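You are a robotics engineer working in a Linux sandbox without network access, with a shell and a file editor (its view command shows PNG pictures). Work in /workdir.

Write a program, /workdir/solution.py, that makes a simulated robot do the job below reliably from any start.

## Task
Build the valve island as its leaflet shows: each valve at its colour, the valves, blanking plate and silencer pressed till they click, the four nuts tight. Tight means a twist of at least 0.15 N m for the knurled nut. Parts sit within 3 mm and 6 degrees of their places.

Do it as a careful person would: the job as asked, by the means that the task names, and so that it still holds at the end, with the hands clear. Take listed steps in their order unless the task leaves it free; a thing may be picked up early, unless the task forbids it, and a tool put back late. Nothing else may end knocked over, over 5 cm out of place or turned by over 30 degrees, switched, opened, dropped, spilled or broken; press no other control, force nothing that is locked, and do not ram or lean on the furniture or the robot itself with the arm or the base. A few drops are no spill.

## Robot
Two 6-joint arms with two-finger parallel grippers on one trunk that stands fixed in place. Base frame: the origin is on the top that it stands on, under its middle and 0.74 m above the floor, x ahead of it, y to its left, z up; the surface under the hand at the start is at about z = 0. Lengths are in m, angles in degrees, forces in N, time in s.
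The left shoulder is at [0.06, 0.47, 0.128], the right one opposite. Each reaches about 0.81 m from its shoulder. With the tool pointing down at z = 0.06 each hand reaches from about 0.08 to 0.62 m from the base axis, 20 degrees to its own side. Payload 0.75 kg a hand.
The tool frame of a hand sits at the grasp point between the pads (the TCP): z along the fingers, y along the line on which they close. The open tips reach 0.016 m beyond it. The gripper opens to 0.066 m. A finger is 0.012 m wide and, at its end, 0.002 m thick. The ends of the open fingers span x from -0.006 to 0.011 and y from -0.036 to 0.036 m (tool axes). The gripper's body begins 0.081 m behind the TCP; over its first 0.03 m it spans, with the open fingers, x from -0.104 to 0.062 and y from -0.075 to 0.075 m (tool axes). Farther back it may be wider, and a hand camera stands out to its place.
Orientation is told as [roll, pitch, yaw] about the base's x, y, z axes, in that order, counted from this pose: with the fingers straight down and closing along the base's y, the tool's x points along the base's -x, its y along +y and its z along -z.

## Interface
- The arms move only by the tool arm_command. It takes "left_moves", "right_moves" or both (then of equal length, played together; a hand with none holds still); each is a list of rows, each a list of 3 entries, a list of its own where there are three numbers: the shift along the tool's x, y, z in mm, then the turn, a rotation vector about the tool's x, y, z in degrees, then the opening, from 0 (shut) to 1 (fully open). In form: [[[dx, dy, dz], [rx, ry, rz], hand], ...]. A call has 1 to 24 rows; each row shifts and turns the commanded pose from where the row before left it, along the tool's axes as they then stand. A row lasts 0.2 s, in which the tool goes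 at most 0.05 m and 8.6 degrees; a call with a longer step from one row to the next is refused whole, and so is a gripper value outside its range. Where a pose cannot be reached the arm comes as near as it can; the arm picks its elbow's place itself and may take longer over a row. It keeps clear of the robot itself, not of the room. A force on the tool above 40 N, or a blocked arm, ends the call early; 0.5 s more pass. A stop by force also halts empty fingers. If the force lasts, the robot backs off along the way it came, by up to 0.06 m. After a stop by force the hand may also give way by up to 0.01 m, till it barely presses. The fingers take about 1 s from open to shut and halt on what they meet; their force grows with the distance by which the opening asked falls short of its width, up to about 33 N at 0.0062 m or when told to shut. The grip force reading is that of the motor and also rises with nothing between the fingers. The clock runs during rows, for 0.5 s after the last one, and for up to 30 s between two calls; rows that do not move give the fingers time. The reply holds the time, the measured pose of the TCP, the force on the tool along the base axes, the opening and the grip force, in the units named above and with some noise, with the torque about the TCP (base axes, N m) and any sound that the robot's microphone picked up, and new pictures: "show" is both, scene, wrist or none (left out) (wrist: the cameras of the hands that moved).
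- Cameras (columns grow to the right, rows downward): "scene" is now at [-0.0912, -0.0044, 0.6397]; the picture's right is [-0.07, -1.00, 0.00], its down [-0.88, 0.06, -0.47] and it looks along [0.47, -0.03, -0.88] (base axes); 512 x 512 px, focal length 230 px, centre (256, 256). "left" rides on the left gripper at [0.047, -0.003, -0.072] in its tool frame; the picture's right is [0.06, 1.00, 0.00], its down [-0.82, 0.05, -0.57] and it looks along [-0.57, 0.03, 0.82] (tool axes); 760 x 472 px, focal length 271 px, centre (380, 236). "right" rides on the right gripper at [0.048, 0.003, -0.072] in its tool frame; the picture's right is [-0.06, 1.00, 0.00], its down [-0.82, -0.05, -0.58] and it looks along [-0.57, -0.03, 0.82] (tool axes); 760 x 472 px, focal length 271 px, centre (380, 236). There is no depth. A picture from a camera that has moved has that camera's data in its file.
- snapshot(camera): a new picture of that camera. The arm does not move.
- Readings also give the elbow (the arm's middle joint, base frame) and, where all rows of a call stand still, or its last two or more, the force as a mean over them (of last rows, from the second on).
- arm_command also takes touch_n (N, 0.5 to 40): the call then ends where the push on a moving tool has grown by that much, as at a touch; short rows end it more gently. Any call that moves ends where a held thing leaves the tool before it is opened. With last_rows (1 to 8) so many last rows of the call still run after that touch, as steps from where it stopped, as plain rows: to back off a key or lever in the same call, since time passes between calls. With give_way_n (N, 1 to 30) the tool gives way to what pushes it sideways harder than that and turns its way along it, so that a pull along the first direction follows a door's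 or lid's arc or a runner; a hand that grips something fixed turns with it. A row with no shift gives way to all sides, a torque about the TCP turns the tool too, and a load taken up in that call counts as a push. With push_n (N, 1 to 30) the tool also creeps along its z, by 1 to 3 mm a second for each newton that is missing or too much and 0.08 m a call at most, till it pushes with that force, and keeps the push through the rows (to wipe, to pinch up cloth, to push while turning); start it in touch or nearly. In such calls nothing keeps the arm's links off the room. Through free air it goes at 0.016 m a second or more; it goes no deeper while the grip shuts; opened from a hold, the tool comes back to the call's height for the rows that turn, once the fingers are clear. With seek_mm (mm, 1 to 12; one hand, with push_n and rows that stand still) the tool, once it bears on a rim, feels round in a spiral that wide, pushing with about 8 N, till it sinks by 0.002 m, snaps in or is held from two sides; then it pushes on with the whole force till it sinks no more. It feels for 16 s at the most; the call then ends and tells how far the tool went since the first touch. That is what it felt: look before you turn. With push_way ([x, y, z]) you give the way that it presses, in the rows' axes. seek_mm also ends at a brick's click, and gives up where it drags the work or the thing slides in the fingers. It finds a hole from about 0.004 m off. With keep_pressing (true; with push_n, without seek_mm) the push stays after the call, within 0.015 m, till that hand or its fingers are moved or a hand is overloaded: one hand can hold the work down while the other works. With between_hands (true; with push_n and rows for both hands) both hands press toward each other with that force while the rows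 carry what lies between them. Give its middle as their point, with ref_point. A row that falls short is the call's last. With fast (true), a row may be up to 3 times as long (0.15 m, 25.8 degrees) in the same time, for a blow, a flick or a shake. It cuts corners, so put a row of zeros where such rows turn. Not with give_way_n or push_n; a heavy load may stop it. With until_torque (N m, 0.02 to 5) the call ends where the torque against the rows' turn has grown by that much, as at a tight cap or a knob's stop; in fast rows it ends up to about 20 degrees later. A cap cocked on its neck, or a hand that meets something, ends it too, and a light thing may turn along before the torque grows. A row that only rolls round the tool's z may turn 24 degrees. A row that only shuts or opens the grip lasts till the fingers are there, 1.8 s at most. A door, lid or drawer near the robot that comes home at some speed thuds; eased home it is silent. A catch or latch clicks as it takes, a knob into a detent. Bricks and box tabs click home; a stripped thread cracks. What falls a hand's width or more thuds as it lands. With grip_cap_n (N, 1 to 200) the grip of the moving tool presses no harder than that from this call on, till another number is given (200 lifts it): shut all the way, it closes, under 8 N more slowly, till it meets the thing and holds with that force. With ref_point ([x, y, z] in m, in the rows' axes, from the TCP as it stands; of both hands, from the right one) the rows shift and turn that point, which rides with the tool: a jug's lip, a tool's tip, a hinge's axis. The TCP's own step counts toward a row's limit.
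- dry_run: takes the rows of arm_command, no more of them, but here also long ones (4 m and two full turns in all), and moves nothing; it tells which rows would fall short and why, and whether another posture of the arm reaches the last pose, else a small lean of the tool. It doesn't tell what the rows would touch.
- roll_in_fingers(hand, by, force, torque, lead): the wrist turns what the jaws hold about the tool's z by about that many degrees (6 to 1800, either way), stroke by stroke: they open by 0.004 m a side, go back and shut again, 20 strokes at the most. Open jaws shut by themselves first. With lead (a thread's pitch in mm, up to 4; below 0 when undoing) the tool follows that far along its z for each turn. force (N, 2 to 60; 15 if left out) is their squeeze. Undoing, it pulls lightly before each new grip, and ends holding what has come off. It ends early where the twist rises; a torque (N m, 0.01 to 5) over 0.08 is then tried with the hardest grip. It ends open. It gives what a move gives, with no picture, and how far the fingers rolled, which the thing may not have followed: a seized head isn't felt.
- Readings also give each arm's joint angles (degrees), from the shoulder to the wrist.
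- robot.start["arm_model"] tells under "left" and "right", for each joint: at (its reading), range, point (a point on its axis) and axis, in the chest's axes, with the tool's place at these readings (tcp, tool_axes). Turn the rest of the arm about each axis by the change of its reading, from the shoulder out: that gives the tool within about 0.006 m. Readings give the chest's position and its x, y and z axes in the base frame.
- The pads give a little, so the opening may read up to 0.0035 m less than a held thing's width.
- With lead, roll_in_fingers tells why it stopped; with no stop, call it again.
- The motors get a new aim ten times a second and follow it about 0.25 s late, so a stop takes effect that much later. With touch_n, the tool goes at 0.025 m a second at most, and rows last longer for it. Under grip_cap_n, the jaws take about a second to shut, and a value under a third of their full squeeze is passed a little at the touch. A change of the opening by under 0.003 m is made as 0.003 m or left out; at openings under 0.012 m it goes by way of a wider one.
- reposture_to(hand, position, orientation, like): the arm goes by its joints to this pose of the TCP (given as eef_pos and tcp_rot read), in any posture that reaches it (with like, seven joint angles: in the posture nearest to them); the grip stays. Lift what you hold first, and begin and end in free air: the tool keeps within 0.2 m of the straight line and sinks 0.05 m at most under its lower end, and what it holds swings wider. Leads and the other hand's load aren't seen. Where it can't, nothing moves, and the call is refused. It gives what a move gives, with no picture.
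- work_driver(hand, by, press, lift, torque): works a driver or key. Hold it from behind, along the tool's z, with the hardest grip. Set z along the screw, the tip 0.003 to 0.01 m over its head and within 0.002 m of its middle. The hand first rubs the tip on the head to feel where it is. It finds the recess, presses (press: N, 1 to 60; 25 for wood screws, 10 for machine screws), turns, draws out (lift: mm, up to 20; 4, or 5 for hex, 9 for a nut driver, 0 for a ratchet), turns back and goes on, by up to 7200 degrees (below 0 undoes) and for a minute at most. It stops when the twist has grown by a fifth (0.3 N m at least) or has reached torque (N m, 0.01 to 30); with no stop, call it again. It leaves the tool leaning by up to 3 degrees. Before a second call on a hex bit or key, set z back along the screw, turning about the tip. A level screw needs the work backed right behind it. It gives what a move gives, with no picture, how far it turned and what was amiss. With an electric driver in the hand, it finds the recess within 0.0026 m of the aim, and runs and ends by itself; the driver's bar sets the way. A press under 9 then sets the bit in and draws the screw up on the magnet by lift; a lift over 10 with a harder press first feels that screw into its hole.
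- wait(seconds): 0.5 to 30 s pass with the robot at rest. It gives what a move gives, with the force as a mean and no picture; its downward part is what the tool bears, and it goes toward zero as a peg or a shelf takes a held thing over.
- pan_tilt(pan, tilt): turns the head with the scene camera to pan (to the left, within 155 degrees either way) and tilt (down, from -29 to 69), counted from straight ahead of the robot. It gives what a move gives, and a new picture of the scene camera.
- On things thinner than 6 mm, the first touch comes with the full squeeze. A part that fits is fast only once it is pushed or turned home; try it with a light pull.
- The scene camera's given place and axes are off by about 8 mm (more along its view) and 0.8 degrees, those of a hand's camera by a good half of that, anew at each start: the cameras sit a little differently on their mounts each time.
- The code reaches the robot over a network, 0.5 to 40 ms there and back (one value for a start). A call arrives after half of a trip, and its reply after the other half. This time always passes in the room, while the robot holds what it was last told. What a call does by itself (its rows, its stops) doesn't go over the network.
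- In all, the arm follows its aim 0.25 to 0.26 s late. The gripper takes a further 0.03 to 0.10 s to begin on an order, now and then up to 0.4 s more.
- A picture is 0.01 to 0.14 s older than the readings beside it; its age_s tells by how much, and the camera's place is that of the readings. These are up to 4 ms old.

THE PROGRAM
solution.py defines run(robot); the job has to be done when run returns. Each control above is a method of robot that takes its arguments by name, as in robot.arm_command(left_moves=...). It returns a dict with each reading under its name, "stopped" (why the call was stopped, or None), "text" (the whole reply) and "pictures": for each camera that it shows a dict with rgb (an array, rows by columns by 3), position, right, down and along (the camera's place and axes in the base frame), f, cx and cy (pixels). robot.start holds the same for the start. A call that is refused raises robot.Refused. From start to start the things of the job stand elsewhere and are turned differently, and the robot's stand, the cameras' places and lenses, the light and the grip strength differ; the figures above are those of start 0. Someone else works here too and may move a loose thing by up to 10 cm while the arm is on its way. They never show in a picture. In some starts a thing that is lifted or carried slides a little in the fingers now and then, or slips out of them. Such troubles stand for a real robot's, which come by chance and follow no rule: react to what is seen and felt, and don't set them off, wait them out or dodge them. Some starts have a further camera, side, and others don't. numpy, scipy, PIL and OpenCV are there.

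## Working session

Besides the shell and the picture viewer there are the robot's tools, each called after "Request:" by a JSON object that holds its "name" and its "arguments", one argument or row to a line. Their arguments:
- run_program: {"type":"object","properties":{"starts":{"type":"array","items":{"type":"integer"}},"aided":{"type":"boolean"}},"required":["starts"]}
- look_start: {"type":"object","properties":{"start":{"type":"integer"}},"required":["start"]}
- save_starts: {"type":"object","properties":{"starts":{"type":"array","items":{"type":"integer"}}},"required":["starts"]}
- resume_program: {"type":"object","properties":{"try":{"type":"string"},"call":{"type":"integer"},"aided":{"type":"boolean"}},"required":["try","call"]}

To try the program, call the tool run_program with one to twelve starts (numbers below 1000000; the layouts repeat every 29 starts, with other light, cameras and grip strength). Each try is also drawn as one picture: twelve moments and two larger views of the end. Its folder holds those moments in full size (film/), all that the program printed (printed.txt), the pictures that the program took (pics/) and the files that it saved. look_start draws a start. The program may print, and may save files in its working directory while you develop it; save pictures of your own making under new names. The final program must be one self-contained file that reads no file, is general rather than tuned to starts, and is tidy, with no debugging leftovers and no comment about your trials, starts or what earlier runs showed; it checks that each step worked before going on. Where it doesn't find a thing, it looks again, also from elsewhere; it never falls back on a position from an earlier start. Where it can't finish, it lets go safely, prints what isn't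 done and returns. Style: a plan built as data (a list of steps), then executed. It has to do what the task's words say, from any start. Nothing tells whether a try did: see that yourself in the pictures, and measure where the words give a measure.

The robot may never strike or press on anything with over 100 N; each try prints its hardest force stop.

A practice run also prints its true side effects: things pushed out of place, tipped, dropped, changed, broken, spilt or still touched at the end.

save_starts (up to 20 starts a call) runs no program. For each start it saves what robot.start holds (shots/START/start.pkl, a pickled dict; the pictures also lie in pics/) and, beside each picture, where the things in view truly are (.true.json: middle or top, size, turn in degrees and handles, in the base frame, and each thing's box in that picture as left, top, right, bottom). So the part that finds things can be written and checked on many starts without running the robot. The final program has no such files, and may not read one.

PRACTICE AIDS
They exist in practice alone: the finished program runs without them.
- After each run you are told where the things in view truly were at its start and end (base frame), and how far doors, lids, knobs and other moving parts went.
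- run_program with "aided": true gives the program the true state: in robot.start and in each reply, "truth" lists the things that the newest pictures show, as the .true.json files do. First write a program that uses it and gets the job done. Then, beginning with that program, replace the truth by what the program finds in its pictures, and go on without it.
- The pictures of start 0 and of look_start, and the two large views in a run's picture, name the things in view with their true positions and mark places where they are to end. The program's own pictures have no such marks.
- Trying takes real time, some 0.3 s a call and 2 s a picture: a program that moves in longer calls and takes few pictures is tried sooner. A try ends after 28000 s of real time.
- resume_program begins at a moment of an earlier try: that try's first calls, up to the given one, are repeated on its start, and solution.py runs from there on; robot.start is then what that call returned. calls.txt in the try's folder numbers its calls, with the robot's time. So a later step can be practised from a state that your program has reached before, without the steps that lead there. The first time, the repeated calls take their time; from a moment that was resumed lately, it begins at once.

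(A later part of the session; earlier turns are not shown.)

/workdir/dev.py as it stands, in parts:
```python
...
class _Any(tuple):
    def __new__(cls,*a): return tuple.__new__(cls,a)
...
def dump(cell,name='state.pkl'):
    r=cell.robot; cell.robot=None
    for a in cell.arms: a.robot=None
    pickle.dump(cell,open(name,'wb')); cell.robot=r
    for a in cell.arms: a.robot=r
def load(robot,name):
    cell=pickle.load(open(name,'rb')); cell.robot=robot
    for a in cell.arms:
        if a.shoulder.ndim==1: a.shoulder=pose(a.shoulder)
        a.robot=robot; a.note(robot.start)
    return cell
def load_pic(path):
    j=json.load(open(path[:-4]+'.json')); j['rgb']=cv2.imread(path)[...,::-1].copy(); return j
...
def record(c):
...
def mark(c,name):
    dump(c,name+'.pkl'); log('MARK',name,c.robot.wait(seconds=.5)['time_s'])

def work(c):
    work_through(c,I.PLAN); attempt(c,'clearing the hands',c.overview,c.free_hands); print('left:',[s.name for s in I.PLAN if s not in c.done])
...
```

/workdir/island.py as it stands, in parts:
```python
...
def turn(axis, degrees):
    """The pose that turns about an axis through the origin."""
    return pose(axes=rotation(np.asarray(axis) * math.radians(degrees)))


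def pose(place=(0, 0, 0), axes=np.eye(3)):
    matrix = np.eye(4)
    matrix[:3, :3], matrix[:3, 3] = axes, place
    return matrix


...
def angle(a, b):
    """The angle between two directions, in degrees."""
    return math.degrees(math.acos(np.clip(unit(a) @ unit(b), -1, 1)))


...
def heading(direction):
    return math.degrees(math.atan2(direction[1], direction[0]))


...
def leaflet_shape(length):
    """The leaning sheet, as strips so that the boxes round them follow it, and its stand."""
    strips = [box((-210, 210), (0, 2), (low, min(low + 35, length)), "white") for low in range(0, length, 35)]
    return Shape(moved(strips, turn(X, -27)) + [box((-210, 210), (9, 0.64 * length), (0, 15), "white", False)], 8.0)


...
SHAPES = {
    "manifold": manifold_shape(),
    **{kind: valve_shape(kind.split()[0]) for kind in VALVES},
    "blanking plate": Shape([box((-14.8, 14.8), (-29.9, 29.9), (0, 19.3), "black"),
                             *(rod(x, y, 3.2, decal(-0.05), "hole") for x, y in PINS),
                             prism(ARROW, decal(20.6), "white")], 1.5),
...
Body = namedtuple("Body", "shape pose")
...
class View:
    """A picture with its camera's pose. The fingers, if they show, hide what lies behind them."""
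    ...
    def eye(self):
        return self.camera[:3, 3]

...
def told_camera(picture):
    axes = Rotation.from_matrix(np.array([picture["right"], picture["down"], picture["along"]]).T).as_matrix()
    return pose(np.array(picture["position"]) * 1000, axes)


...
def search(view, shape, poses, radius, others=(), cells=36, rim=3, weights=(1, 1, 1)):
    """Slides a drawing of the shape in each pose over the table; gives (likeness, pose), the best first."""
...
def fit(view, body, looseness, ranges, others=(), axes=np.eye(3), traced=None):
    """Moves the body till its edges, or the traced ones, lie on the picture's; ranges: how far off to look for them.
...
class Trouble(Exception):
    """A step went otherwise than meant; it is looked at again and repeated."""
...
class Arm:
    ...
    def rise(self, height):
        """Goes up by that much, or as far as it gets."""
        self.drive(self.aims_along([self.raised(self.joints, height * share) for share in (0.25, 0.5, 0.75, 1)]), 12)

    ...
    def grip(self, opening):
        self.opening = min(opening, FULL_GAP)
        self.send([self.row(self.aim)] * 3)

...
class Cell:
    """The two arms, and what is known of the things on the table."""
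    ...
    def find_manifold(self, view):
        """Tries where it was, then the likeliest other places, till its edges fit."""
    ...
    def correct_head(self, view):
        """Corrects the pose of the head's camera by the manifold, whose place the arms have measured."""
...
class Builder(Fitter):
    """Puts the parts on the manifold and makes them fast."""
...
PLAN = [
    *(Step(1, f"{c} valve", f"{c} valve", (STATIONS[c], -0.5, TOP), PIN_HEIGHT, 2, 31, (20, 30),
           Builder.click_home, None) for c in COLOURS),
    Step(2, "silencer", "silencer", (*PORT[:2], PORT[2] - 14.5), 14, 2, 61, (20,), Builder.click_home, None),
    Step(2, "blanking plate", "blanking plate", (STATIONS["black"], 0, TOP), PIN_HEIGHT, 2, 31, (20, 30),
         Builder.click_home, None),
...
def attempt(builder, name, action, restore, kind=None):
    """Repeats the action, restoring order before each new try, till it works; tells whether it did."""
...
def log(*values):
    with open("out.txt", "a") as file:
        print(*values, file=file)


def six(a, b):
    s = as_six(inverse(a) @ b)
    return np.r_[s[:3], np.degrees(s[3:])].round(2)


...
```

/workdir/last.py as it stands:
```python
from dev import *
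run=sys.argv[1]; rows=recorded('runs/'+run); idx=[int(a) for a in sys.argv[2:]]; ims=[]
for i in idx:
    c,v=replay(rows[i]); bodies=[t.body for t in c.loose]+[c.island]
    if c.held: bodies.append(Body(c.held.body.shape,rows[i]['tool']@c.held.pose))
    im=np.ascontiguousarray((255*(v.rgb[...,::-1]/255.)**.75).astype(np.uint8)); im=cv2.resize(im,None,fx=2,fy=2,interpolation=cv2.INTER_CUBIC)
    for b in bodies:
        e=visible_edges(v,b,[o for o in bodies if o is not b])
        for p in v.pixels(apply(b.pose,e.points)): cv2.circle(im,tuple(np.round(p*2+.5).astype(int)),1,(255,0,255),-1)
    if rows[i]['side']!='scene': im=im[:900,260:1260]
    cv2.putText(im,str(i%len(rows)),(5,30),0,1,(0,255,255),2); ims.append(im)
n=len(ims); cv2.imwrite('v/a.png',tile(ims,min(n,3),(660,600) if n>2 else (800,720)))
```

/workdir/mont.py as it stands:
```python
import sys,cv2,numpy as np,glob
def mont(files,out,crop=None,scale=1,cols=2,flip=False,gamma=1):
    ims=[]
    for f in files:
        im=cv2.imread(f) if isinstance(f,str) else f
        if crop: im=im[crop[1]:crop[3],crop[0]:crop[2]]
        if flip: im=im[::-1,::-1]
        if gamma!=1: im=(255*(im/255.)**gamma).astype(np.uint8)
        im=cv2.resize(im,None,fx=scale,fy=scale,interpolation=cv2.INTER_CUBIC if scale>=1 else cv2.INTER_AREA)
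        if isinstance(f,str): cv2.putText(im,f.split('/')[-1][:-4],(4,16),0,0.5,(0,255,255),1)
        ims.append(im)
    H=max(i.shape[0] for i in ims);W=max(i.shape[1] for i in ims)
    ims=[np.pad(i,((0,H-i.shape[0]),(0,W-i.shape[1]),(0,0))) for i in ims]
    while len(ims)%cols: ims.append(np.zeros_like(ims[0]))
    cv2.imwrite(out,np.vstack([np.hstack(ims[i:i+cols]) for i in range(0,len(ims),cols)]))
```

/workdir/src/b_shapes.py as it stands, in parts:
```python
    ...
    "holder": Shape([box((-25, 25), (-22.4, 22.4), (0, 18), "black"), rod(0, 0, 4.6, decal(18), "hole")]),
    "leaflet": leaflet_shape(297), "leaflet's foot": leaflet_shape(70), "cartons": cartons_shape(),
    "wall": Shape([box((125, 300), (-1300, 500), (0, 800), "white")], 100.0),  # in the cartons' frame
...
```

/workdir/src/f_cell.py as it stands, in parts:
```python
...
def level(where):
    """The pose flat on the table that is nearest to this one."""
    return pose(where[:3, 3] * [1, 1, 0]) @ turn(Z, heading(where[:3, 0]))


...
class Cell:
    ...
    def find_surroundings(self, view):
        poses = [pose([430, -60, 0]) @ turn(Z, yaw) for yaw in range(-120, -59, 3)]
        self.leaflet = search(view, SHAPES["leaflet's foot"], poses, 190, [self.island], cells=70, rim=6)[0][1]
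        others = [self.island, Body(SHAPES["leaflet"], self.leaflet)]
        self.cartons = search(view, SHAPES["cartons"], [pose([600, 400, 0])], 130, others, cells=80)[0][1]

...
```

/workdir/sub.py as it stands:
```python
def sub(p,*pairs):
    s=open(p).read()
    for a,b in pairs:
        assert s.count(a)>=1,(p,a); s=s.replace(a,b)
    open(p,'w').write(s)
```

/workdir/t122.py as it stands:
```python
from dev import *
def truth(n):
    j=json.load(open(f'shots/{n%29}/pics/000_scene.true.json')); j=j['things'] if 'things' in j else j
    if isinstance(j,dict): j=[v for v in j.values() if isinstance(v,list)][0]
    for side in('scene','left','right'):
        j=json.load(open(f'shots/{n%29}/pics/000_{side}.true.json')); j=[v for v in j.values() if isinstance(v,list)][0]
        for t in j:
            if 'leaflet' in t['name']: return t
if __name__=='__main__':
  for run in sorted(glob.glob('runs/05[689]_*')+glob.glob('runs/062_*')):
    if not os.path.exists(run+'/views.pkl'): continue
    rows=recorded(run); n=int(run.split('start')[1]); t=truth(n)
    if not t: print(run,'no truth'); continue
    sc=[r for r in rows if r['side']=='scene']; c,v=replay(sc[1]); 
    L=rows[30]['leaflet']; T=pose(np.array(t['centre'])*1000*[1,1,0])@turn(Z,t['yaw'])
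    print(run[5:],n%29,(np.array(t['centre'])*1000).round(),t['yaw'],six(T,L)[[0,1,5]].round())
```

View /workdir/v/a.png

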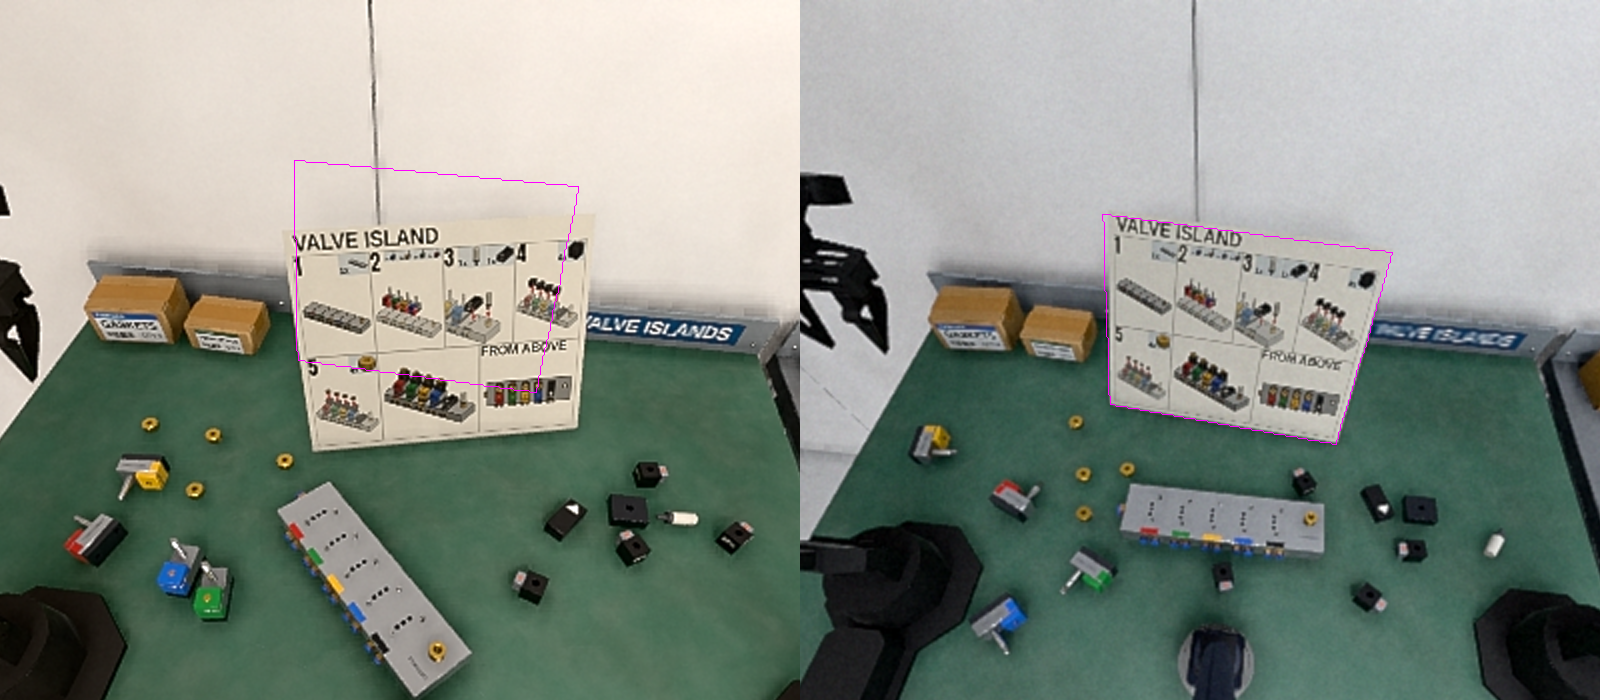

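```bash
cd /workdir && cat > t124.py <<'E'
from dev import *
from t122 import truth
import types
I.log=lambda *a:None
items=[]
for run in sorted(glob.glob('runs/0[456][0-9]_*')):
    n=int(run.split('start')[1])
    if n in [i[0] for i in items]: continue
    fs=sorted(glob.glob(run+'/pics/*scene.png'),key=lambda p:int(os.path.basename(p).split('_')[0]))
    fs=[f for f in fs if not os.path.basename(f).startswith('000')]
    if not fs or int(os.path.basename(fs[0]).split('_')[0])>25: continue
    p=load_pic(fs[0]); v=View(p,told_camera(p))
    c=Builder.__new__(Builder); c.mounted=[]; c.manifold=pose([270,-40,0]); c.leaflet=c.cartons=pose([600,400,0]); c.loose=[]
    try: c.find_manifold(v)
    except Trouble: print(run,'no manifold'); continue
    items.append((n,fs[0],c.manifold))
pickle.dump(items,open('overviews.pkl','wb')); print(len(items),sorted({i[0]%29 for i in items}))
E
python t124.py
cat > t125.py <<'E'
from dev import *
from t122 import truth
items=pickle.load(open('overviews.pkl','rb'))
poses = [pose([430, -60, 0]) @ turn(Z, yaw) for yaw in range(-120, -59, 3)]
for w in eval(sys.argv[1]):
    out=[]
    for n,f,M in items:
        p=load_pic(f); v=View(p,told_camera(p)); isl=Body(SHAPES['manifold'],M)
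        res=search(v, SHAPES["leaflet's foot"], poses, 190, [isl], cells=70, rim=6, weights=w)
        l,W=res[0]; t=truth(n)
        alt=search(v, SHAPES["leaflet's foot"], [W@pose([0,130,0])@turn(Z,a) for a in(-15,-7,0,7,15)], 70, [isl], cells=70, rim=6, weights=w)[0][0]
        err=np.full(3,np.nan) if not t else six(pose(np.array(t['centre'])*1000*[1,1,0])@turn(Z,t['yaw'])@pose([0,-101,0]),W)[[0,1,5]]
        out.append((n,l,l-alt,*err))
    out=np.array(out); print(w,'min likeness',out[:,1].min().round(2),'margin min/med',out[:,2].min().round(3),np.median(out[:,2]).round(3),'err max',np.nanmax(abs(out[:,3:]),0),'rms',np.sqrt(np.nanmean(out[:,3:]**2,0)),'mean',np.nanmean(out[:,3:],0))
    print(out[np.argsort(out[:,2])[:3]],flush=True)
E
(python t125.py "[(1,1,1),(0.3,1,1)]" > o1.txt 2>&1 &); python t125.py "[(0,1,1),(0.15,1,1)]"; sleep 8; cat o1.txt
```

```text
68 [0, 1, 2, 3, 4, 5, 6, 7, 8, 9, 10, 11, 12, 13, 14, 15, 16, 17, 18, 19, 20, 21, 22, 23, 24, 25, 26, 27, 28]
(0, 1, 1) min likeness 0.67 margin min/med 0.004 0.036 err max [25.6  56.34  5.  ] rms [ 9.64 16.07  1.74] mean [0.41 7.9  0.25]
[[ 71.     0.76   0.    -3.06  -7.65   0.  ]
 [ 65.     0.76   0.01 -11.05  11.58   1.  ]
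 [ 82.     0.75   0.01   8.48  19.75  -2.  ]]
(0.15, 1, 1) min likeness 0.64 margin min/med 0.006 0.037 err max [25.6  37.44  5.  ] rms [ 9.45 14.31  1.66] mean [0.2  6.53 0.2 ]
[[82.    0.74  0.01  7.   13.83 -2.  ]
 [ 6.    0.76  0.01   nan   nan   nan]
 [83.    0.74  0.01 12.41  3.23  1.  ]]
(1, 1, 1) min likeness 0.41 margin min/med -0.051 0.006 err max [ 37.99 168.17  14.  ] rms [10.8  42.58  3.48] mean [-0.18 13.18 -1.75]
[[  6.     0.72  -0.05    nan    nan    nan]
 [ 65.     0.71  -0.05 -12.21   5.59  -2.  ]
 [ 71.     0.71  -0.05  -9.76 -13.08   0.  ]]
(0.3, 1, 1) min likeness 0.6 margin min/med -0.0 0.032 err max [25.6  37.44  2.  ] rms [ 9.58 13.75  1.39] mean [-0.3   5.49 -0.04]
[[ 6.    0.75 -0.     nan   nan   nan]
 [82.    0.74 -0.    7.   13.83 -2.  ]
 [83.    0.73  0.   12.41  3.23  1.  ]]
```

```bash
cd /workdir && cat > t125.py <<'E'
from dev import *
from t122 import truth
items=pickle.load(open('overviews.pkl','rb'))
poses = [pose([430, -60, 0]) @ turn(Z, yaw) for yaw in range(-120, -59, 3)]
for L,rim,w in eval(sys.argv[1]):
    out=[]; S=leaflet_shape(L)
    for n,f,M in items:
        p=load_pic(f); v=View(p,told_camera(p)); isl=Body(SHAPES['manifold'],M)
        res=search(v, S, poses, 190, [isl], cells=70, rim=rim, weights=w)
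        l,W=res[0]; t=truth(n)
        alt=search(v, S, [W@pose([0,130,0])@turn(Z,a) for a in(-15,-7,0,7,15)], 70, [isl], cells=70, rim=rim, weights=w)[0][0]
        err=np.full(3,np.nan) if not t else six(pose(np.array(t['centre'])*1000*[1,1,0])@turn(Z,t['yaw'])@pose([0,-101,0]),W)[[0,1,5]]
        out.append((n,l,l-alt,*err))
    out=np.array(out); print(L,rim,w,'min likeness',out[:,1].min().round(2),'margin min/med',out[:,2].min().round(3),np.median(out[:,2]).round(3),'err max',np.nanmax(abs(out[:,3:]),0),'rms',np.sqrt(np.nanmean(out[:,3:]**2,0)),'mean',np.nanmean(out[:,3:],0),flush=True)
E
(python t125.py "[(35,8,(1,1,1)),(35,8,(0.4,1,1)),(35,12,(0.4,1,1))]" > o1.txt 2>&1 &); python t125.py "[(20,8,(1,1,1)),(20,8,(0.4,1,1)),(20,12,(0.4,1,1))]"; sleep 10; cat o1.txt
```

```text
20 8 (1, 1, 1) min likeness 0.42 margin min/med 0.05 0.13 err max [20.88 62.4   7.  ] rms [ 9.49 25.54  3.14] mean [ 1.3  21.11 -0.1 ]
20 8 (0.4, 1, 1) min likeness 0.45 margin min/med 0.067 0.113 err max [20.17 48.27  7.  ] rms [ 9.01 22.37  3.07] mean [ 0.39 18.37 -0.63]
20 12 (0.4, 1, 1) min likeness 0.36 margin min/med 0.063 0.117 err max [20.88 62.4   7.  ] rms [ 9.34 24.11  3.61] mean [ 0.58 19.94 -0.45]
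35 8 (1, 1, 1) min likeness 0.45 margin min/med 0.033 0.129 err max [21.73 48.51  3.  ] rms [ 8.98 18.94  1.6 ] mean [ 1.31 13.27  0.84]
35 8 (0.4, 1, 1) min likeness 0.49 margin min/med 0.057 0.104 err max [21.73 43.26  2.  ] rms [ 8.74 17.43  1.39] mean [ 0.42 11.58  0.31]
35 12 (0.4, 1, 1) min likeness 0.39 margin min/med 0.054 0.101 err max [21.73 43.26  4.  ] rms [ 8.93 17.9   1.55] mean [ 0.44 12.18  0.31]
```

```bash
cd /workdir && cat > t126.py <<'E'
from dev import *
from t122 import truth
I.log=lambda *a:None
def tm(n):
    j=json.load(open(f'shots/{n%29}/pics/000_scene.true.json')); j=[v for v in j.values() if isinstance(v,list)][0]
    for side in('scene','left','right'):
        j=json.load(open(f'shots/{n%29}/pics/000_{side}.true.json')); j=[v for v in j.values() if isinstance(v,list)][0]
        for t in j:
            if 'manifold' in t['name']: return t
items=pickle.load(open('overviews.pkl','rb'))
poses = [pose([430, -60, 0]) @ turn(Z, yaw) for yaw in range(-120, -59, 3)]
out=[]; S=leaflet_shape(35)
for n,f,M in items:
    t=truth(n); m=tm(n)
    if not t or not m: continue
    p=load_pic(f); v=View(p,told_camera(p))
    c=Builder.__new__(Builder); c.mounted=[]; c.head_error=np.eye(4); c.manifold=pose(np.array(m['centre'])*1000*[1,1,0])@turn(Z,m['yaw'])@pose([5.4,3.7,0])
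    if angle(c.manifold[:3,0],M[:3,0])>90: print('flip',n)
    c.correct_head(v); isl=c.island
    T=pose(np.array(t['centre'])*1000*[1,1,0])@turn(Z,t['yaw'])@pose([0,-101,0])
    old=search(v, SHAPES["leaflet's foot"], poses, 190, [isl], cells=70, rim=6)[0][1]
    W=search(v, S, poses, 190, [isl], cells=70, rim=8, weights=(0.4,1,1))[0][1]
    seen=fit(v,Body(SHAPES['leaflet'],W),[10,10,0.1,0.1,0.1,3],(4,3,2),[isl])
    out.append((n,seen.quality,*six(T,old)[[0,1,5]],*six(T,W)[[0,1,5]],*six(T,seen.pose)[[0,1,5]]))
out=np.array(out); print('q',out[:,1].min(),np.median(out[:,1])); print('med',np.median(out[:,2:],0)); d=out[:,2:]-np.median(out[:,2:],0); print('rms',np.sqrt((d**2).mean(0))); print('max',abs(d).max(0))
E
python t126.py
```

```text
q 0.496551724137931 0.5855263157894737
med [ 0.8  -0.33 -1.    1.76  8.97  0.    1.31  6.07 -0.14]
rms [ 8.25 47.1   4.04  3.52  3.43  1.45  1.69  2.38  0.42]
max [ 31.14 154.72  16.     9.02   9.78   2.     4.47   6.99   0.94]
```

```bash
cd /workdir && python - <<'E'
from sub import sub
sub('src/b_shapes.py',("""leaflet_shape(70)""","""leaflet_shape(35)"""))
sub('src/f_cell.py',("""        self.leaflet = search(view, SHAPES["leaflet's foot"], poses, 190, [self.island], cells=70, rim=6)[0][1]
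""","""        rough = search(view, SHAPES["leaflet's foot"], poses, 190, [self.island], 70, 8, (0.4, 1, 1))[0][1]
        seen = fit(view, Body(SHAPES["leaflet"], rough), [10, 10, 0.1, 0.1, 0.1, 3], (4, 3, 2), [self.island])
        log("   leaflet", round(seen.quality, 2), seen.pose[:2, 3].round(), round(heading(seen.pose[:3, 0])))
        if seen.quality < 0.3:
            raise Trouble("the leaflet is not in sight")
        self.leaflet = level(seen.pose)
"""))
E
sh build.sh; cat > t127.py <<'E'
from dev import *
I.log=lambda *a:Q.append(a[1]) if 'leaflet' in a[0] else None
Q=[]; out=[]
for n,f,M in pickle.load(open('overviews.pkl','rb')):
    p=load_pic(f); v=View(p,told_camera(p))
    c=Builder.__new__(Builder); c.mounted=[]; c.manifold=M
    c.find_surroundings(v); out.append((n,Q[-1],*c.cartons[:2,3],*c.leaflet[:2,3]))
out=np.array(out); print(out[np.argsort(out[:,1])[:6]]); print(out[:,2:].min(0),out[:,2:].max(0))
E
python t127.py
```

```text
[[  86.      0.45  620.78  337.67  510.93 -183.47]
 [ 110.      0.47  624.93  333.52  517.28  -40.58]
 [  84.      0.48  637.4   333.52  535.37  -56.08]
 [  71.      0.48  629.09  341.83  530.3  -144.54]
 [ 103.      0.49  633.24  358.45  508.5   -60.85]
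 [ 109.      0.49  537.67  458.17  413.18   50.68]]
[ 537.67  333.52  413.18 -196.24] [683.1  528.81 562.82  69.8 ]
```

```bash
cd /workdir && cat > solution.py <<'E'
import sys; sys.path.insert(0,'/workdir')
from dev import *
def run(robot):
    r=robot.wait(seconds=.5)
    pics={s:robot.snapshot(camera=s)['pictures'][s] for s in('left','right')}
    robot.start.update({k:v for k,v in r.items() if k!='pictures'}); robot.start['pictures']=pics
    old=Cell.sight_manifold
    def kinder(self,*a):
        s=old(self,*a); return s._replace(quality=s.quality+0.12)
    Cell.sight_manifold=kinder
    c=Builder(robot); record(c)
    c.mounted=list(PLAN[:-1]); c.done=list(PLAN[:-1]); c.upset={'nut'}
    for a in c.arms: a.grip(66); a.rise(60)
    if attempt(c,'ready',c.prepare,c.start_over):
        mark(c,'ready'); work(c)
E
```

```text
(no output)
```

Request:
{"name": "resume_program", "arguments": {
  "try": "063_start117",
  "call": 1116
}}

```text
start 117: the program ran to its end; ended at 4166 s after 986 calls; force stops 0; side effects: none; picture: runs/065_start117/film.png
truly, at the start (base frame, m): valve manifold middle [0.185, -0.215, 0.025], turned 113.0 degrees; solenoid coil middle [0.356, -0.165, 0.014], turned -81.0 degrees; solenoid coil middle [0.468, -0.172, 0.014], turned -6.0 degrees; solenoid coil middle [0.377, -0.32, 0.014], turned -164.0 degrees; solenoid coil middle [0.242, -0.457, 0.014], turned -10.0 degrees; red valve middle [0.318, 0.309, 0.036], turned -109.0 degrees; knurled nut middle [0.172, 0.134, 0.007], turned -73.0 degrees; green valve middle [0.341, 0.068, 0.015], turned -167.0 degrees; knurled nut middle [0.43, 0.117, 0.007], turned 94.0 degrees; yellow valve middle [0.189, 0.341, 0.015], turned 57.0 degrees; knurled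 nut middle [0.32, 0.147, 0.007], turned -75.0 degrees; blue valve middle [0.061, 0.145, 0.015], turned -21.0 degrees; knurled nut middle [0.447, 0.411, 0.007], turned 77.0 degrees; silencer middle [0.443, -0.411, 0.009], turned -79.0 degrees; blanking plate middle [0.432, -0.254, 0.01], turned -78.0 degrees; valve island leaflet middle [0.627, -0.054, 0.133], turned -92.0 degrees
truly, at the end (base frame, m): valve manifold middle [0.185, -0.215, 0.025], turned 113.0 degrees; solenoid coil middle [0.206, -0.322, 0.08], turned 113.0 degrees; solenoid coil middle [0.167, -0.233, 0.08], turned 112.0 degrees; solenoid coil middle [0.187, -0.278, 0.08], turned 113.0 degrees; solenoid coil middle [0.149, -0.188, 0.08], turned 112.0 degrees; red valve middle [0.225, -0.313, 0.07], turned 113.0 degrees; knurled nut middle [0.212, -0.319, 0.101], turned 19.0 degrees; green valve middle [0.205, -0.269, 0.07], turned 113.0 degrees; knurled nut middle [0.173, -0.231, 0.101], turned -148.0 degrees; yellow valve middle [0.186, -0.225, 0.07], turned 113.0 degrees; knurled nut middle [0.193, -0.275, 0.101], turned 29.0 degrees; blue valve middle [0.167, -0.181, 0.07], turned 113.0 degrees; knurled nut middle [0.154, -0.187, 0.101], turned -123.0 degrees; silencer middle [0.121, -0.095, 0.063], turned -151.0 degrees; blanking plate middle [0.148, -0.137, 0.044], turned 113.0 degrees; silencer holder middle [0.38, -0.405, 0.009], turned -90.0 degrees
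blue nut: the nut is not on its seat
blue nut: no nut is to be found
blue nut: no nut is to be found
blue nut: no nut is to be found
blue nut: the fingers don't hold the nut as they should
blue nut: no nut is to be found
blue nut: no nut is to be found
left: []
```

```bash
cd /workdir && sh show.sh 065_start117 "misses" 400 | cut -c1-150 | grep -v "refitted" | grep -v "identify.*\[0 " | head -150
```

```text
#20 misses [2.2 2.1 1.5 1.5 1 1.2 1.6 1.7 1.8 1.1 0.9 2.9 1.4 2.1 1.3 1.9 2 1.6 2.1 2.3] [(array([-0.1 , 0.01, 0.04, 0.64, 0.07, -0.35]), array([44.1,
#21 leaflet 0.58 [531 -51] -92
MARK ready 1965.1
STEP blue nut
 identify [604 218 0] silencer [603 239 9] [1 6.1] 0.69
#39 identify [379 -402 0] holder [382 -403 9] [1 8.7] 0.78
 identify [628 364 0] nut [637 375 11] [1 7] 0.95
move nut [637 375 11] left 55.7 23 lean 15 [447 232 11]
 identify [637 376 0] nut [637 376 11] [1 6] 0.76
move nut [637 376 11] left 58.4 23 lean 30 [449 255 11]
#43 near 0.79 [0.4 0 0.2 0.1 -2.1 0]
#44 gripped 0.8 67 [-0.6 -0.2 -0.6 -0.1 1 0]
#45 held 0.99 95 [0 0 -0.1 0.2 -0.1 0]
move nut [445 250 11] left 18.5 23 lean 45 [295 50 0]
#47 near 0.73 [0.2 -0.2 0.4 0 1.8 0]
#48 gripped 0.81 67 [0.2 -0.4 0 -0.1 0.4 0]
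#49 slid? 0.69 0.8 [-0.4 -3.6 -4.7 -9.5 0.3 -0.1] held 0.8 70 [-0.4 -3.6 -4.7 -9.5 0.3 -0.1]
move nut [295 49 7] right 0.0 23 lean 0 None
#51 near 0.84 [0 0.3 0.1 0 0 0]
#52 gripped 0.85 77 [-0.8 -0.1 0.2 -0.2 0.1 0]
#53 held 0.95 86 [0 0.1 0.1 0.2 0 0] island 0.61 269 [0 0.1 0.1 0 0 -0.1] rel [2.8 3.3 31.7 0.5 0.1 -0.1]
#54 held 0.96 87 [0 0.1 0.1 0.3 0 0] island 0.6 263 [-0.1 0.4 0 0 0 -0.1] rel [1.3 1.1 19.3 0.2 0 0.1]
 entry [-0.1 0.1 16 0 -0.1 0]
 down nut [0.5 -1.2 8.9 -0.6 -0.7 -0.1]
#55 island 0.67 402 [0.2 -0.1 0.1 0 0 -0.1]
#56 island 0.64 282 [0.1 0 0 0 0 -0.1]
 nut 0.39 [3.7 -1.4] -11.5 [4.2 -3.1 21.8]
#57 island 0.72 399 [0.5 -0.2 0.2 0 0 0]
 present 0.57 0.6 -0.0
#58 island 0.73 345 [0 -0.4 0.2 0 0 -0.1]
 present 1.0 1.02 0.0
#59 island 0.7 386 [0.1 -0.3 0.3 0 0 -0.1]
 present 0.73 0.74 -0.0
#60 island 0.8 586 [0.3 -0.8 0.1 0 0 0]
 present 0.62 0.62 -0.0
TROUBLE blue nut the nut is not on its seat
#61 manifold 0.86 0.8 [182 -210]
#62 island 0.71 462 [0 0.3 0.2 0 0 0.1]
 present 0.77 0.79 0.0
#63 island 0.69 385 [0.3 0.3 0.1 0 0 -0.1]
 present 0.34 0.37 -0.0
#64 island 0.81 567 [0.2 -0.1 0.3 0 0 -0.1]
 present 0.58 0.61 0.0
#65 island 0.78 507 [0.4 -0.1 0.1 0 0 0]
 present 0.85 0.86 -0.0
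#87 identify [379 -402 0] holder [382 -403 9] [1 8.4] 0.92
#99 TROUBLE blue nut no nut is to be found
#100 manifold 0.86 0.79 [182 -210]
#101 island 0.76 302 [0.2 -0.6 -0.2 0 0 0.1]
 present 0.5 0.53 -0.0
#102 island 0.77 308 [0.1 -0.3 -0.1 0 0 0]
 present 0.59 0.62 -0.0
#103 island 0.7 384 [0.3 -0.1 -0.1 0 0 0]
 present 0.53 0.55 -0.0
#104 island 0.76 580 [0.4 -0.3 0.1 0 0 0]
 present 0.43 0.45 0.0
TROUBLE blue nut no nut is to be found
#139 manifold 0.86 0.79 [182 -210]
#140 island 0.75 362 [0 0.1 0 0 0 -0.2]
 present 0.6 0.62 -0.0
#141 island 0.73 294 [0 0.1 0.1 0 0 -0.1]
 present 0.45 0.47 0.0
#142 island 0.77 340 [0.5 -0.1 0.1 0 0 0]
 present 0.85 0.87 0.0
#143 island 0.72 388 [0.1 -0.4 0.3 0 0 -0.1]
 present 0.62 0.63 -0.0
#165 identify [379 -402 0] holder [381 -403 9] [1 8.5] 0.8
 identify [666 528 0] silencer [655 571 9] [1 7.5] 0.52
#177 TROUBLE blue nut no nut is to be found
#178 manifold 0.86 0.8 [182 -210]
MARK blue_nut 3202.8
STEP blue nut
#179 island 0.77 583 [0.2 0.3 0 0 0 0]
 present 0.6 0.63 -0.0
#180 island 0.77 438 [-0.2 0.3 -0.1 0 0.1 -0.1]
 present 0.34 0.37 0.0
#181 island 0.7 467 [-0.1 0.1 0.1 0 0.1 0]
 present 0.77 0.8 0.0
#182 island 0.78 483 [0.2 -0.3 -0.2 0 0 0]
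 present 0.32 0.35 0.0
#201 identify [-40 -370 0] nut [-44 -370 11] [1 5.4] 0.58
move nut [-44 -370 11] right 83.0 14 lean 45 [76 -204 11]
#203 near 0.49 [0.1 0 -0.8 0 -5.9 0]
TROUBLE blue nut the fingers don't hold the nut as they should
#204 manifold 0.86 0.79 [182 -210]
#205 island 0.78 391 [0.7 -0.3 0.2 0 0 0.1]
 present 0.67 0.69 0.0
#206 island 0.8 471 [0.4 -0.3 -0.4 0 0 0]
 present 0.42 0.45 0.0
#207 island 0.63 425 [0.2 0.6 0.2 0 0 0.1]
 present 0.81 0.82 0.0
#208 island 0.75 484 [0.4 -0.3 -0.1 0 0 0.1]
 present 0.3 0.32 0.0
#216 identify [379 -402 0] holder [381 -403 9] [1 8.7] 0.75
TROUBLE blue nut no nut is to be found
#243 manifold 0.86 0.79 [182 -210]
#244 island 0.77 300 [0.1 -0.5 -0.1 0 0 0]
 present 0.54 0.57 -0.0
#245 island 0.74 312 [-0.1 -0.2 -0.1 0 0 0]
 present 0.5 0.53 0.0
#246 island 0.84 314 [0.2 0.3 0 0 0 -0.2]
 present 0.41 0.46 0.0
#247 island 0.83 644 [0.3 -0.3 0.1 0 0 -0.1]
 present 0.85 0.86 -0.0
#255 identify [379 -401 0] holder [382 -403 9] [1 8.6] 0.82
TROUBLE blue nut no nut is to be found
#282 manifold 0.86 0.79 [182 -210]
#283 island 0.7 396 [0.4 0.5 0 0 0 -0.1]
 present 0.48 0.5 -0.0
#284 island 0.79 508 [0.3 -0.1 0.2 0 0 -0.1]
 present 0.73 0.75 0.0
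#285 island 0.85 597 [0.5 0.1 0 0 0 0]
 present 0.47 0.51 -0.0
#286 island 0.76 484 [0.4 0.2 0.2 0 0 0]
 present 0.61 0.63 -0.0
#288 identify [-40 -368 0] nut [-50 -377 7] [1 7.3] 0.89
move nut [-50 -377 7] right 7.7 23 lean 15 None
#290 near 0.91 [-0.1 -0.2 -0.2 -0.1 0.1 0.5]
#291 gripped 0.8 60 [-0.1 -0.1 -0.4 0.1 0 0]
#292 slid? 0.79 0.62 [0.1 0.8 3.5 -2.6 0.3 0] held 0.79 72 [0 0.5 0.6 1.5 0 0] island 0.59 201 [-0.2 0.1 0.3 0 0 0] rel [0.3 2.3 30.1 1.6 0.1 0.2]
#293 held 0.82 75 [0 0.1 0.2 0.3 0 0] island 0.6 213 [-0.2 0.3 0.1 0 0 0.1] rel [-1.2 -0.3 17.4 0.3 0.1 -0.1]
 entry [0.2 0 16.2 -0.1 -0.1 -0.2]
 down nut [-0.2 -0.1 8.1 -0.2 -0.2 -0.1]
#294 island 0.7 419 [0.1 -0.2 0.1 0 0 -0.1]
#295 island 0.71 320 [0.1 0 0.3 0 0 0]
 nut 0.81 [-0.1 -0.4] -0.6 [-0.5 0.1 22]
 strokes 0.86/-0.0
#296 island 0.71 318 [-0.2 -0.1 -0.1 0 0 -0.1]
 nut 0.8 [0.2 -0.4] -0.7 [0.2 1.2 24.7]
 strokes 1.72/0.06
#297 island 0.69 314 [0 -0.1 0 0 0 0.1]
 nut 0.85 [0 -0.4] -0.6 [-0.4 -0.7 23.6]
 strokes 2.58/-0.02
#298 island 0.71 320 [-0.1 0 0.2 0 0 0.1]
 nut 0.79 [0 -0.5] -0.8 [-0.8 0.6 23.5]
 strokes 3.44/-0.01
#299 island 0.72 326 [0.1 -0.2 0.3 0 0 0.3]
 nut 0.82 [0 -0.5] -0.8 [0.8 0.1 23.2]
 strokes 4.3/-0.01
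#300 island 0.73 316 [-0.1 0.1 0.2 -0.1 0 0.1]
 nut 0.75 [0.2 -0.6] -1.0 [0 0.9 22.8]
 strokes 5.15/0.07
#301 island 0.69 289 [-0.3 -0.2 0.4 0 0 0.1]
 nut 0.73 [0.2 -0.5] -1.2 [1.3 0.5 22.9]
 strokes 5.5/0.1 5.54/0.04 5.58/0.07 5.61/0.09 5.65/0.04 5.69/0.09 5.73/0.03 5.77/0.02 5.81/0.06 5.85/0.07 5.89/0.07 5.93/0.04 5.96/0.1 6.0/0.29
#302 island 0.73 319 [0 -0.1 0.2 0 0 0.2]
 nut 0.72 [0.1 -0.5] -0.9 [0.6 0.5 23.3]
 strokes 6.03/0.38
#303 island 0.75 362 [0 0 -0.1 0 0 0]
 nut 0.73 [-0.1 -0.5] -0.8 [-0.2 -0.1 23.2]
```

```bash
cd /workdir && awk '/#view 51 /,/#view 57 /' runs/065_start117/out.txt | cut -c1-260; python last.py 065_start117 49 51 52 54 55 56
```

```text
#view 51 right
   near 0.84 [-0.03  0.32  0.15 -0.03  0.03 -0.  ]
      miss [ 0.24 -0.23  0.77] [-0.01 -0.1   0.05 -0.08  0.02  0.15]
#view 52 right
   gripped 0.85 77 [-0.83 -0.08  0.19 -0.16  0.05  0.  ]
#view 53 right
   held 0.95 86 [-0.    0.09  0.05  0.23  0.01 -0.  ]
   island 0.61 269 [ 0.01  0.06  0.12  0.02  0.02 -0.11]
   rel [ 2.8   3.31 31.72  0.45  0.05 -0.12]
#view 54 right
   held 0.96 87 [ 0.    0.12  0.11  0.3   0.02 -0.  ]
   island 0.6 263 [-0.09  0.36  0.02  0.01  0.02 -0.07]
   rel [ 1.28  1.06 19.33  0.22 -0.01  0.06]
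      miss [0.02 0.38 0.83] [-0.04  0.14 -0.32  0.1   0.38 -0.12]
      miss [-0.06 -0.13  0.03] [-0.04 -0.08  0.08  0.07 -0.07 -0.09]
   entry [-0.07  0.11 16.03  0.   -0.1   0.03]
      sank 6.8 [ 0.18  0.68 -5.08]
      lowered [ 0.76  0.95 -6.86]
   down nut [ 0.54 -1.2   8.87 -0.63 -0.67 -0.05]
#view 55 right
   island 0.67 402 [ 0.16 -0.1   0.14  0.01  0.02 -0.07]
      miss [0.17 0.3  0.66] [ 0.06 -0.09 -0.04 -0.12 -0.04  0.12]
#view 56 right
   island 0.64 282 [ 0.09 -0.03  0.01 -0.03 -0.01 -0.07]
   nut 0.39 [ 3.66 -1.4 ] -11.5 [ 4.25 -3.13 21.81]
      miss [ 1.11 -0.    0.92] [-0.23 -0.06 -0.12  0.05  0.09 -0.02]
      miss [-0.21  0.25 -0.02] [ 0.14  0.03 -0.03 -0.14 -0.    0.03]
#view 57 right
```

View /workdir/v/a.png

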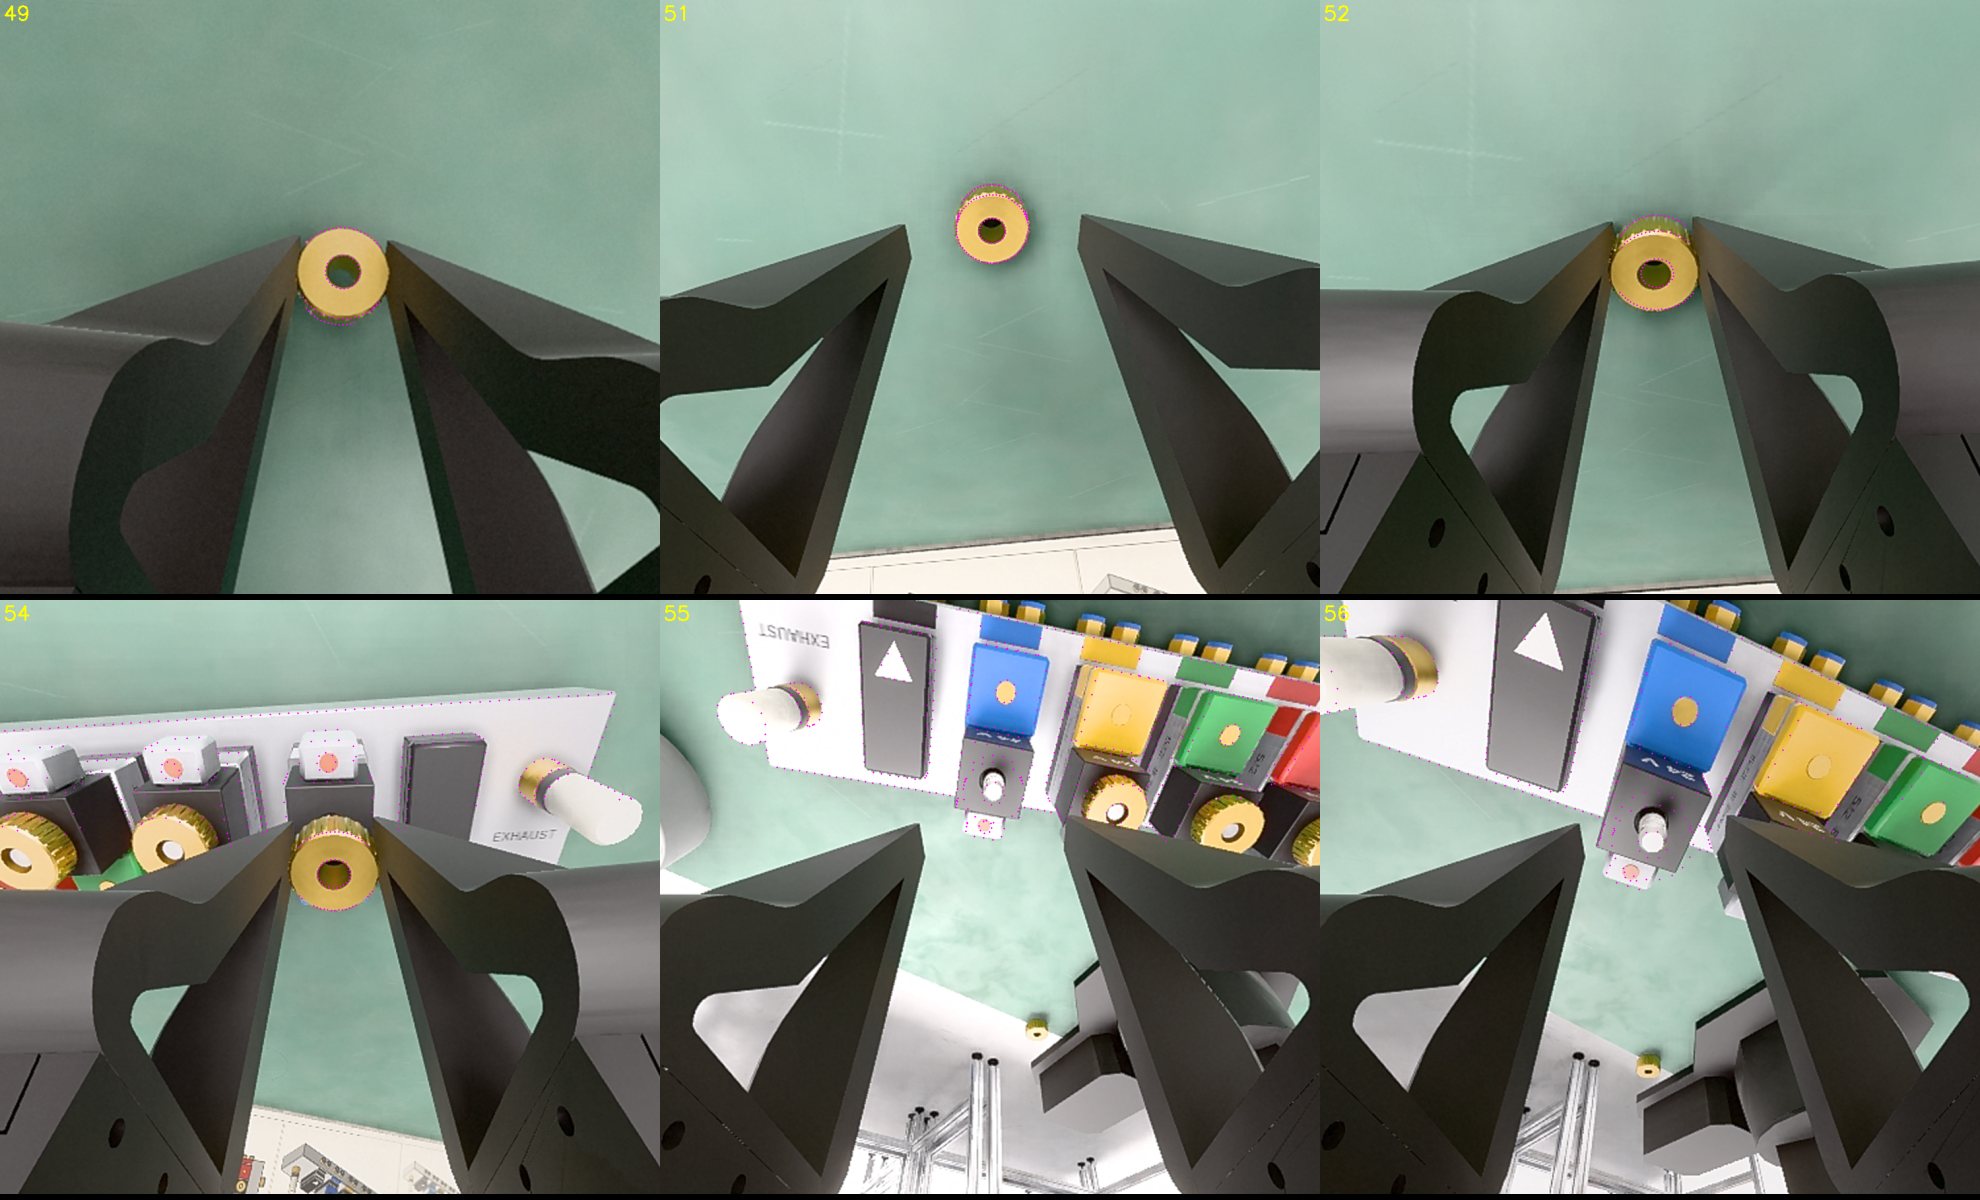

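```bash
cd /workdir && cat > t128.py <<'E'
import glob,re,numpy as np
np.set_printoptions(linewidth=200,suppress=True,precision=2)
rows=[]
for f in sorted(glob.glob('runs/0[456][0-9]_*/out.txt')):
    L=open(f).read().split('\n')
    for i,l in enumerate(L):
        if l.strip().startswith('down nut'):
            v=[float(x) for x in re.findall(r'-?\d+\.\d*(?:e-?\d+)?',l)]
            nxt=[x.strip() for x in L[i+1:i+14] if not x.startswith('#') and not re.match(r'\s+(miss|sank|lowered)',x)]
            acc=nxt and nxt[0].startswith('island')
            nut=[x for x in nxt if x.startswith('nut')]
            rows.append((f.split('/')[1],v,acc,nut[0][:45] if nut and acc else nxt[0][:70] if nxt else ''))
A=np.array([r[1] for r in rows if r[2]]); print(len(rows),len(A)); print(np.percentile(A[:,2],[0,5,25,50,75,95,99,100])); print(np.percentile(np.hypot(A[:,0],A[:,1]),[50,75,95,99,100]))
for r in sorted(rows,key=lambda r:-r[1][2])[:28]: print(r[0],r[1][:3],r[2],r[3])
print()
for r in sorted(rows,key=lambda r:-np.hypot(*r[1][:2]))[:8]: print(r[0],r[1][:3],r[2],r[3])
E
python t128.py
```

```text
260 226
[4.3  6.7  7.28 7.68 8.11 8.87 9.33 9.85]
[0.41 0.64 1.05 1.42 1.96]
062_start114 [0.02, 0.55, 15.69] False slid? 0.79 0.59 [-0.11  1.17  2.61  0.14  0.07 -0.  ]
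050_start62 [1.15, 2.73, 15.49] False slid? 0.76 0.67 [ 0.09  1.23  2.24  2.15 -0.13 -0.01]
050_start62 [-1.64, -1.52, 15.35] False held 0.93 71 [ 0.02 -0.02  0.04 -0.06 -0.04 -0.  ]
050_start62 [1.09, -1.58, 15.32] False held 0.96 73 [-0.01 -0.1   0.03 -0.01 -0.02  0.  ]
050_start62 [2.38, 0.47, 15.25] False held 0.87 66 [ 0.04 -0.17 -0.07  0.05  0.02  0.  ]
050_start62 [0.77, 0.33, 14.21] False held 0.84 64 [-0.01  0.    0.01 -0.   -0.01  0.  ]
050_start62 [0.06, -0.36, 14.16] False held 0.92 70 [-0.03 -0.01 -0.06 -0.04 -0.05 -0.  ]
058_start96 [-0.96, 1.25, 14.1] False held 0.89 85 [-0.    0.03 -0.02 -0.21 -0.05  0.  ]
056_start81 [0.94, -0.45, 14.09] False held 0.82 67 [-0.01 -0.09 -0.09 -0.27  0.05 -0.  ]
058_start96 [1.01, 0.87, 13.98] False held 0.86 82 [ 0.    0.01 -0.02 -0.34 -0.05  0.  ]
050_start62 [-1.41, 0.79, 13.96] False held 0.84 64 [-0.03  0.    0.15 -0.04 -0.02 -0.  ]
050_start62 [0.16, -0.07, 13.45] False held 0.88 67 [ 0.    0.    0.05 -0.08 -0.01 -0.  ]
058_start96 [-0.03, -0.44, 13.13] False held 0.91 86 [ 0.02 -0.01 -0.01 -0.2  -0.03  0.  ]
056_start81 [-0.23, -0.19, 12.51] False slid? 0.77 0.78 [-0.12  0.1   0.33  0.72  0.35  0.05]
050_start62 [0.03, 0.77, 11.67] False held 0.88 67 [ 0.03 -0.14  0.08 -0.04  0.02  0.  ]
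056_start81 [0.93, 0.43, 11.63] False held 0.96 86 [-0.01  0.3   0.29  0.5   0.04  0.  ]
050_start62 [-0.35, 0.62, 11.11] False held 0.88 67 [ 0.01  0.46 -0.07  0.11  0.01  0.  ]
050_start62 [-0.46, 0.56, 11.0] False held 0.88 67 [-0.03  0.11  0.31  0.09 -0.03 -0.  ]
046_start10 [1.53, -1.34, 10.76] False held 0.94 96 [ 0.01 -0.11  0.03 -0.33 -0.03  0.  ]
050_start62 [-0.45, 0.38, 10.65] False held 0.89 68 [-0.02  0.19  0.12 -0.18 -0.03 -0.  ]
051_start65 [0.16, 0.85, 10.65] False held 0.81 67 [-0.08  0.28 -0.84 -0.25 -0.02  0.  ]
059_start103 [0.34, 0.15, 10.56] False held 0.87 78 [ 0.02  0.17  0.11  0.17  0.01 -0.  ]
056_start81 [0.01, -0.05, 10.53] False slid? 0.79 0.76 [ 0.12 -1.64 -1.42 -7.28  0.18 -0.18]
051_start74 [0.82, -0.14, 10.52] False held 0.91 83 [ 0.02 -0.05 -0.05 -0.14  0.05 -0.  ]
044_start3 [-0.06, 0.98, 10.51] False held 0.91 91 [-0.01  0.18  0.13  0.1   0.   -0.  ]
056_start81 [-0.24, 0.13, 10.33] False slid? 0.73 0.77 [-0.17  0.33  0.39  0.1   0.73  0.  ]
050_start58 [-0.8, 0.69, 10.3] False held 0.83 69 [-0.01 -0.07  0.19 -0.82 -0.    0.  ]
058_start94 [0.45, 0.13, 10.29] False held 0.96 86 [-0.    0.11  0.2   0.05 -0.07  0.  ]

050_start62 [1.15, 2.73, 15.49] False slid? 0.76 0.67 [ 0.09  1.23  2.24  2.15 -0.13 -0.01]
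050_start62 [2.38, 0.47, 15.25] False held 0.87 66 [ 0.04 -0.17 -0.07  0.05  0.02  0.  ]
050_start62 [-1.64, -1.52, 15.35] False held 0.93 71 [ 0.02 -0.02  0.04 -0.06 -0.04 -0.  ]
046_start10 [1.53, -1.34, 10.76] False held 0.94 96 [ 0.01 -0.11  0.03 -0.33 -0.03  0.  ]
058_start96 [-0.53, -1.89, 9.16] True nut 0.66 [-0.1  -0.25] -0.5 [ 0.48  0.08 24.0
050_start62 [1.09, -1.58, 15.32] False held 0.96 73 [-0.01 -0.1   0.03 -0.01 -0.02  0.  ]
046_start6 [0.38, 1.88, 7.84] True nut 0.39 [ 0.24 -0.28] 3.2 [ 2.21  0.38 25.89
050_start62 [-1.41, 0.79, 13.96] False held 0.84 64 [-0.03  0.    0.15 -0.04 -0.02 -0.  ]
```

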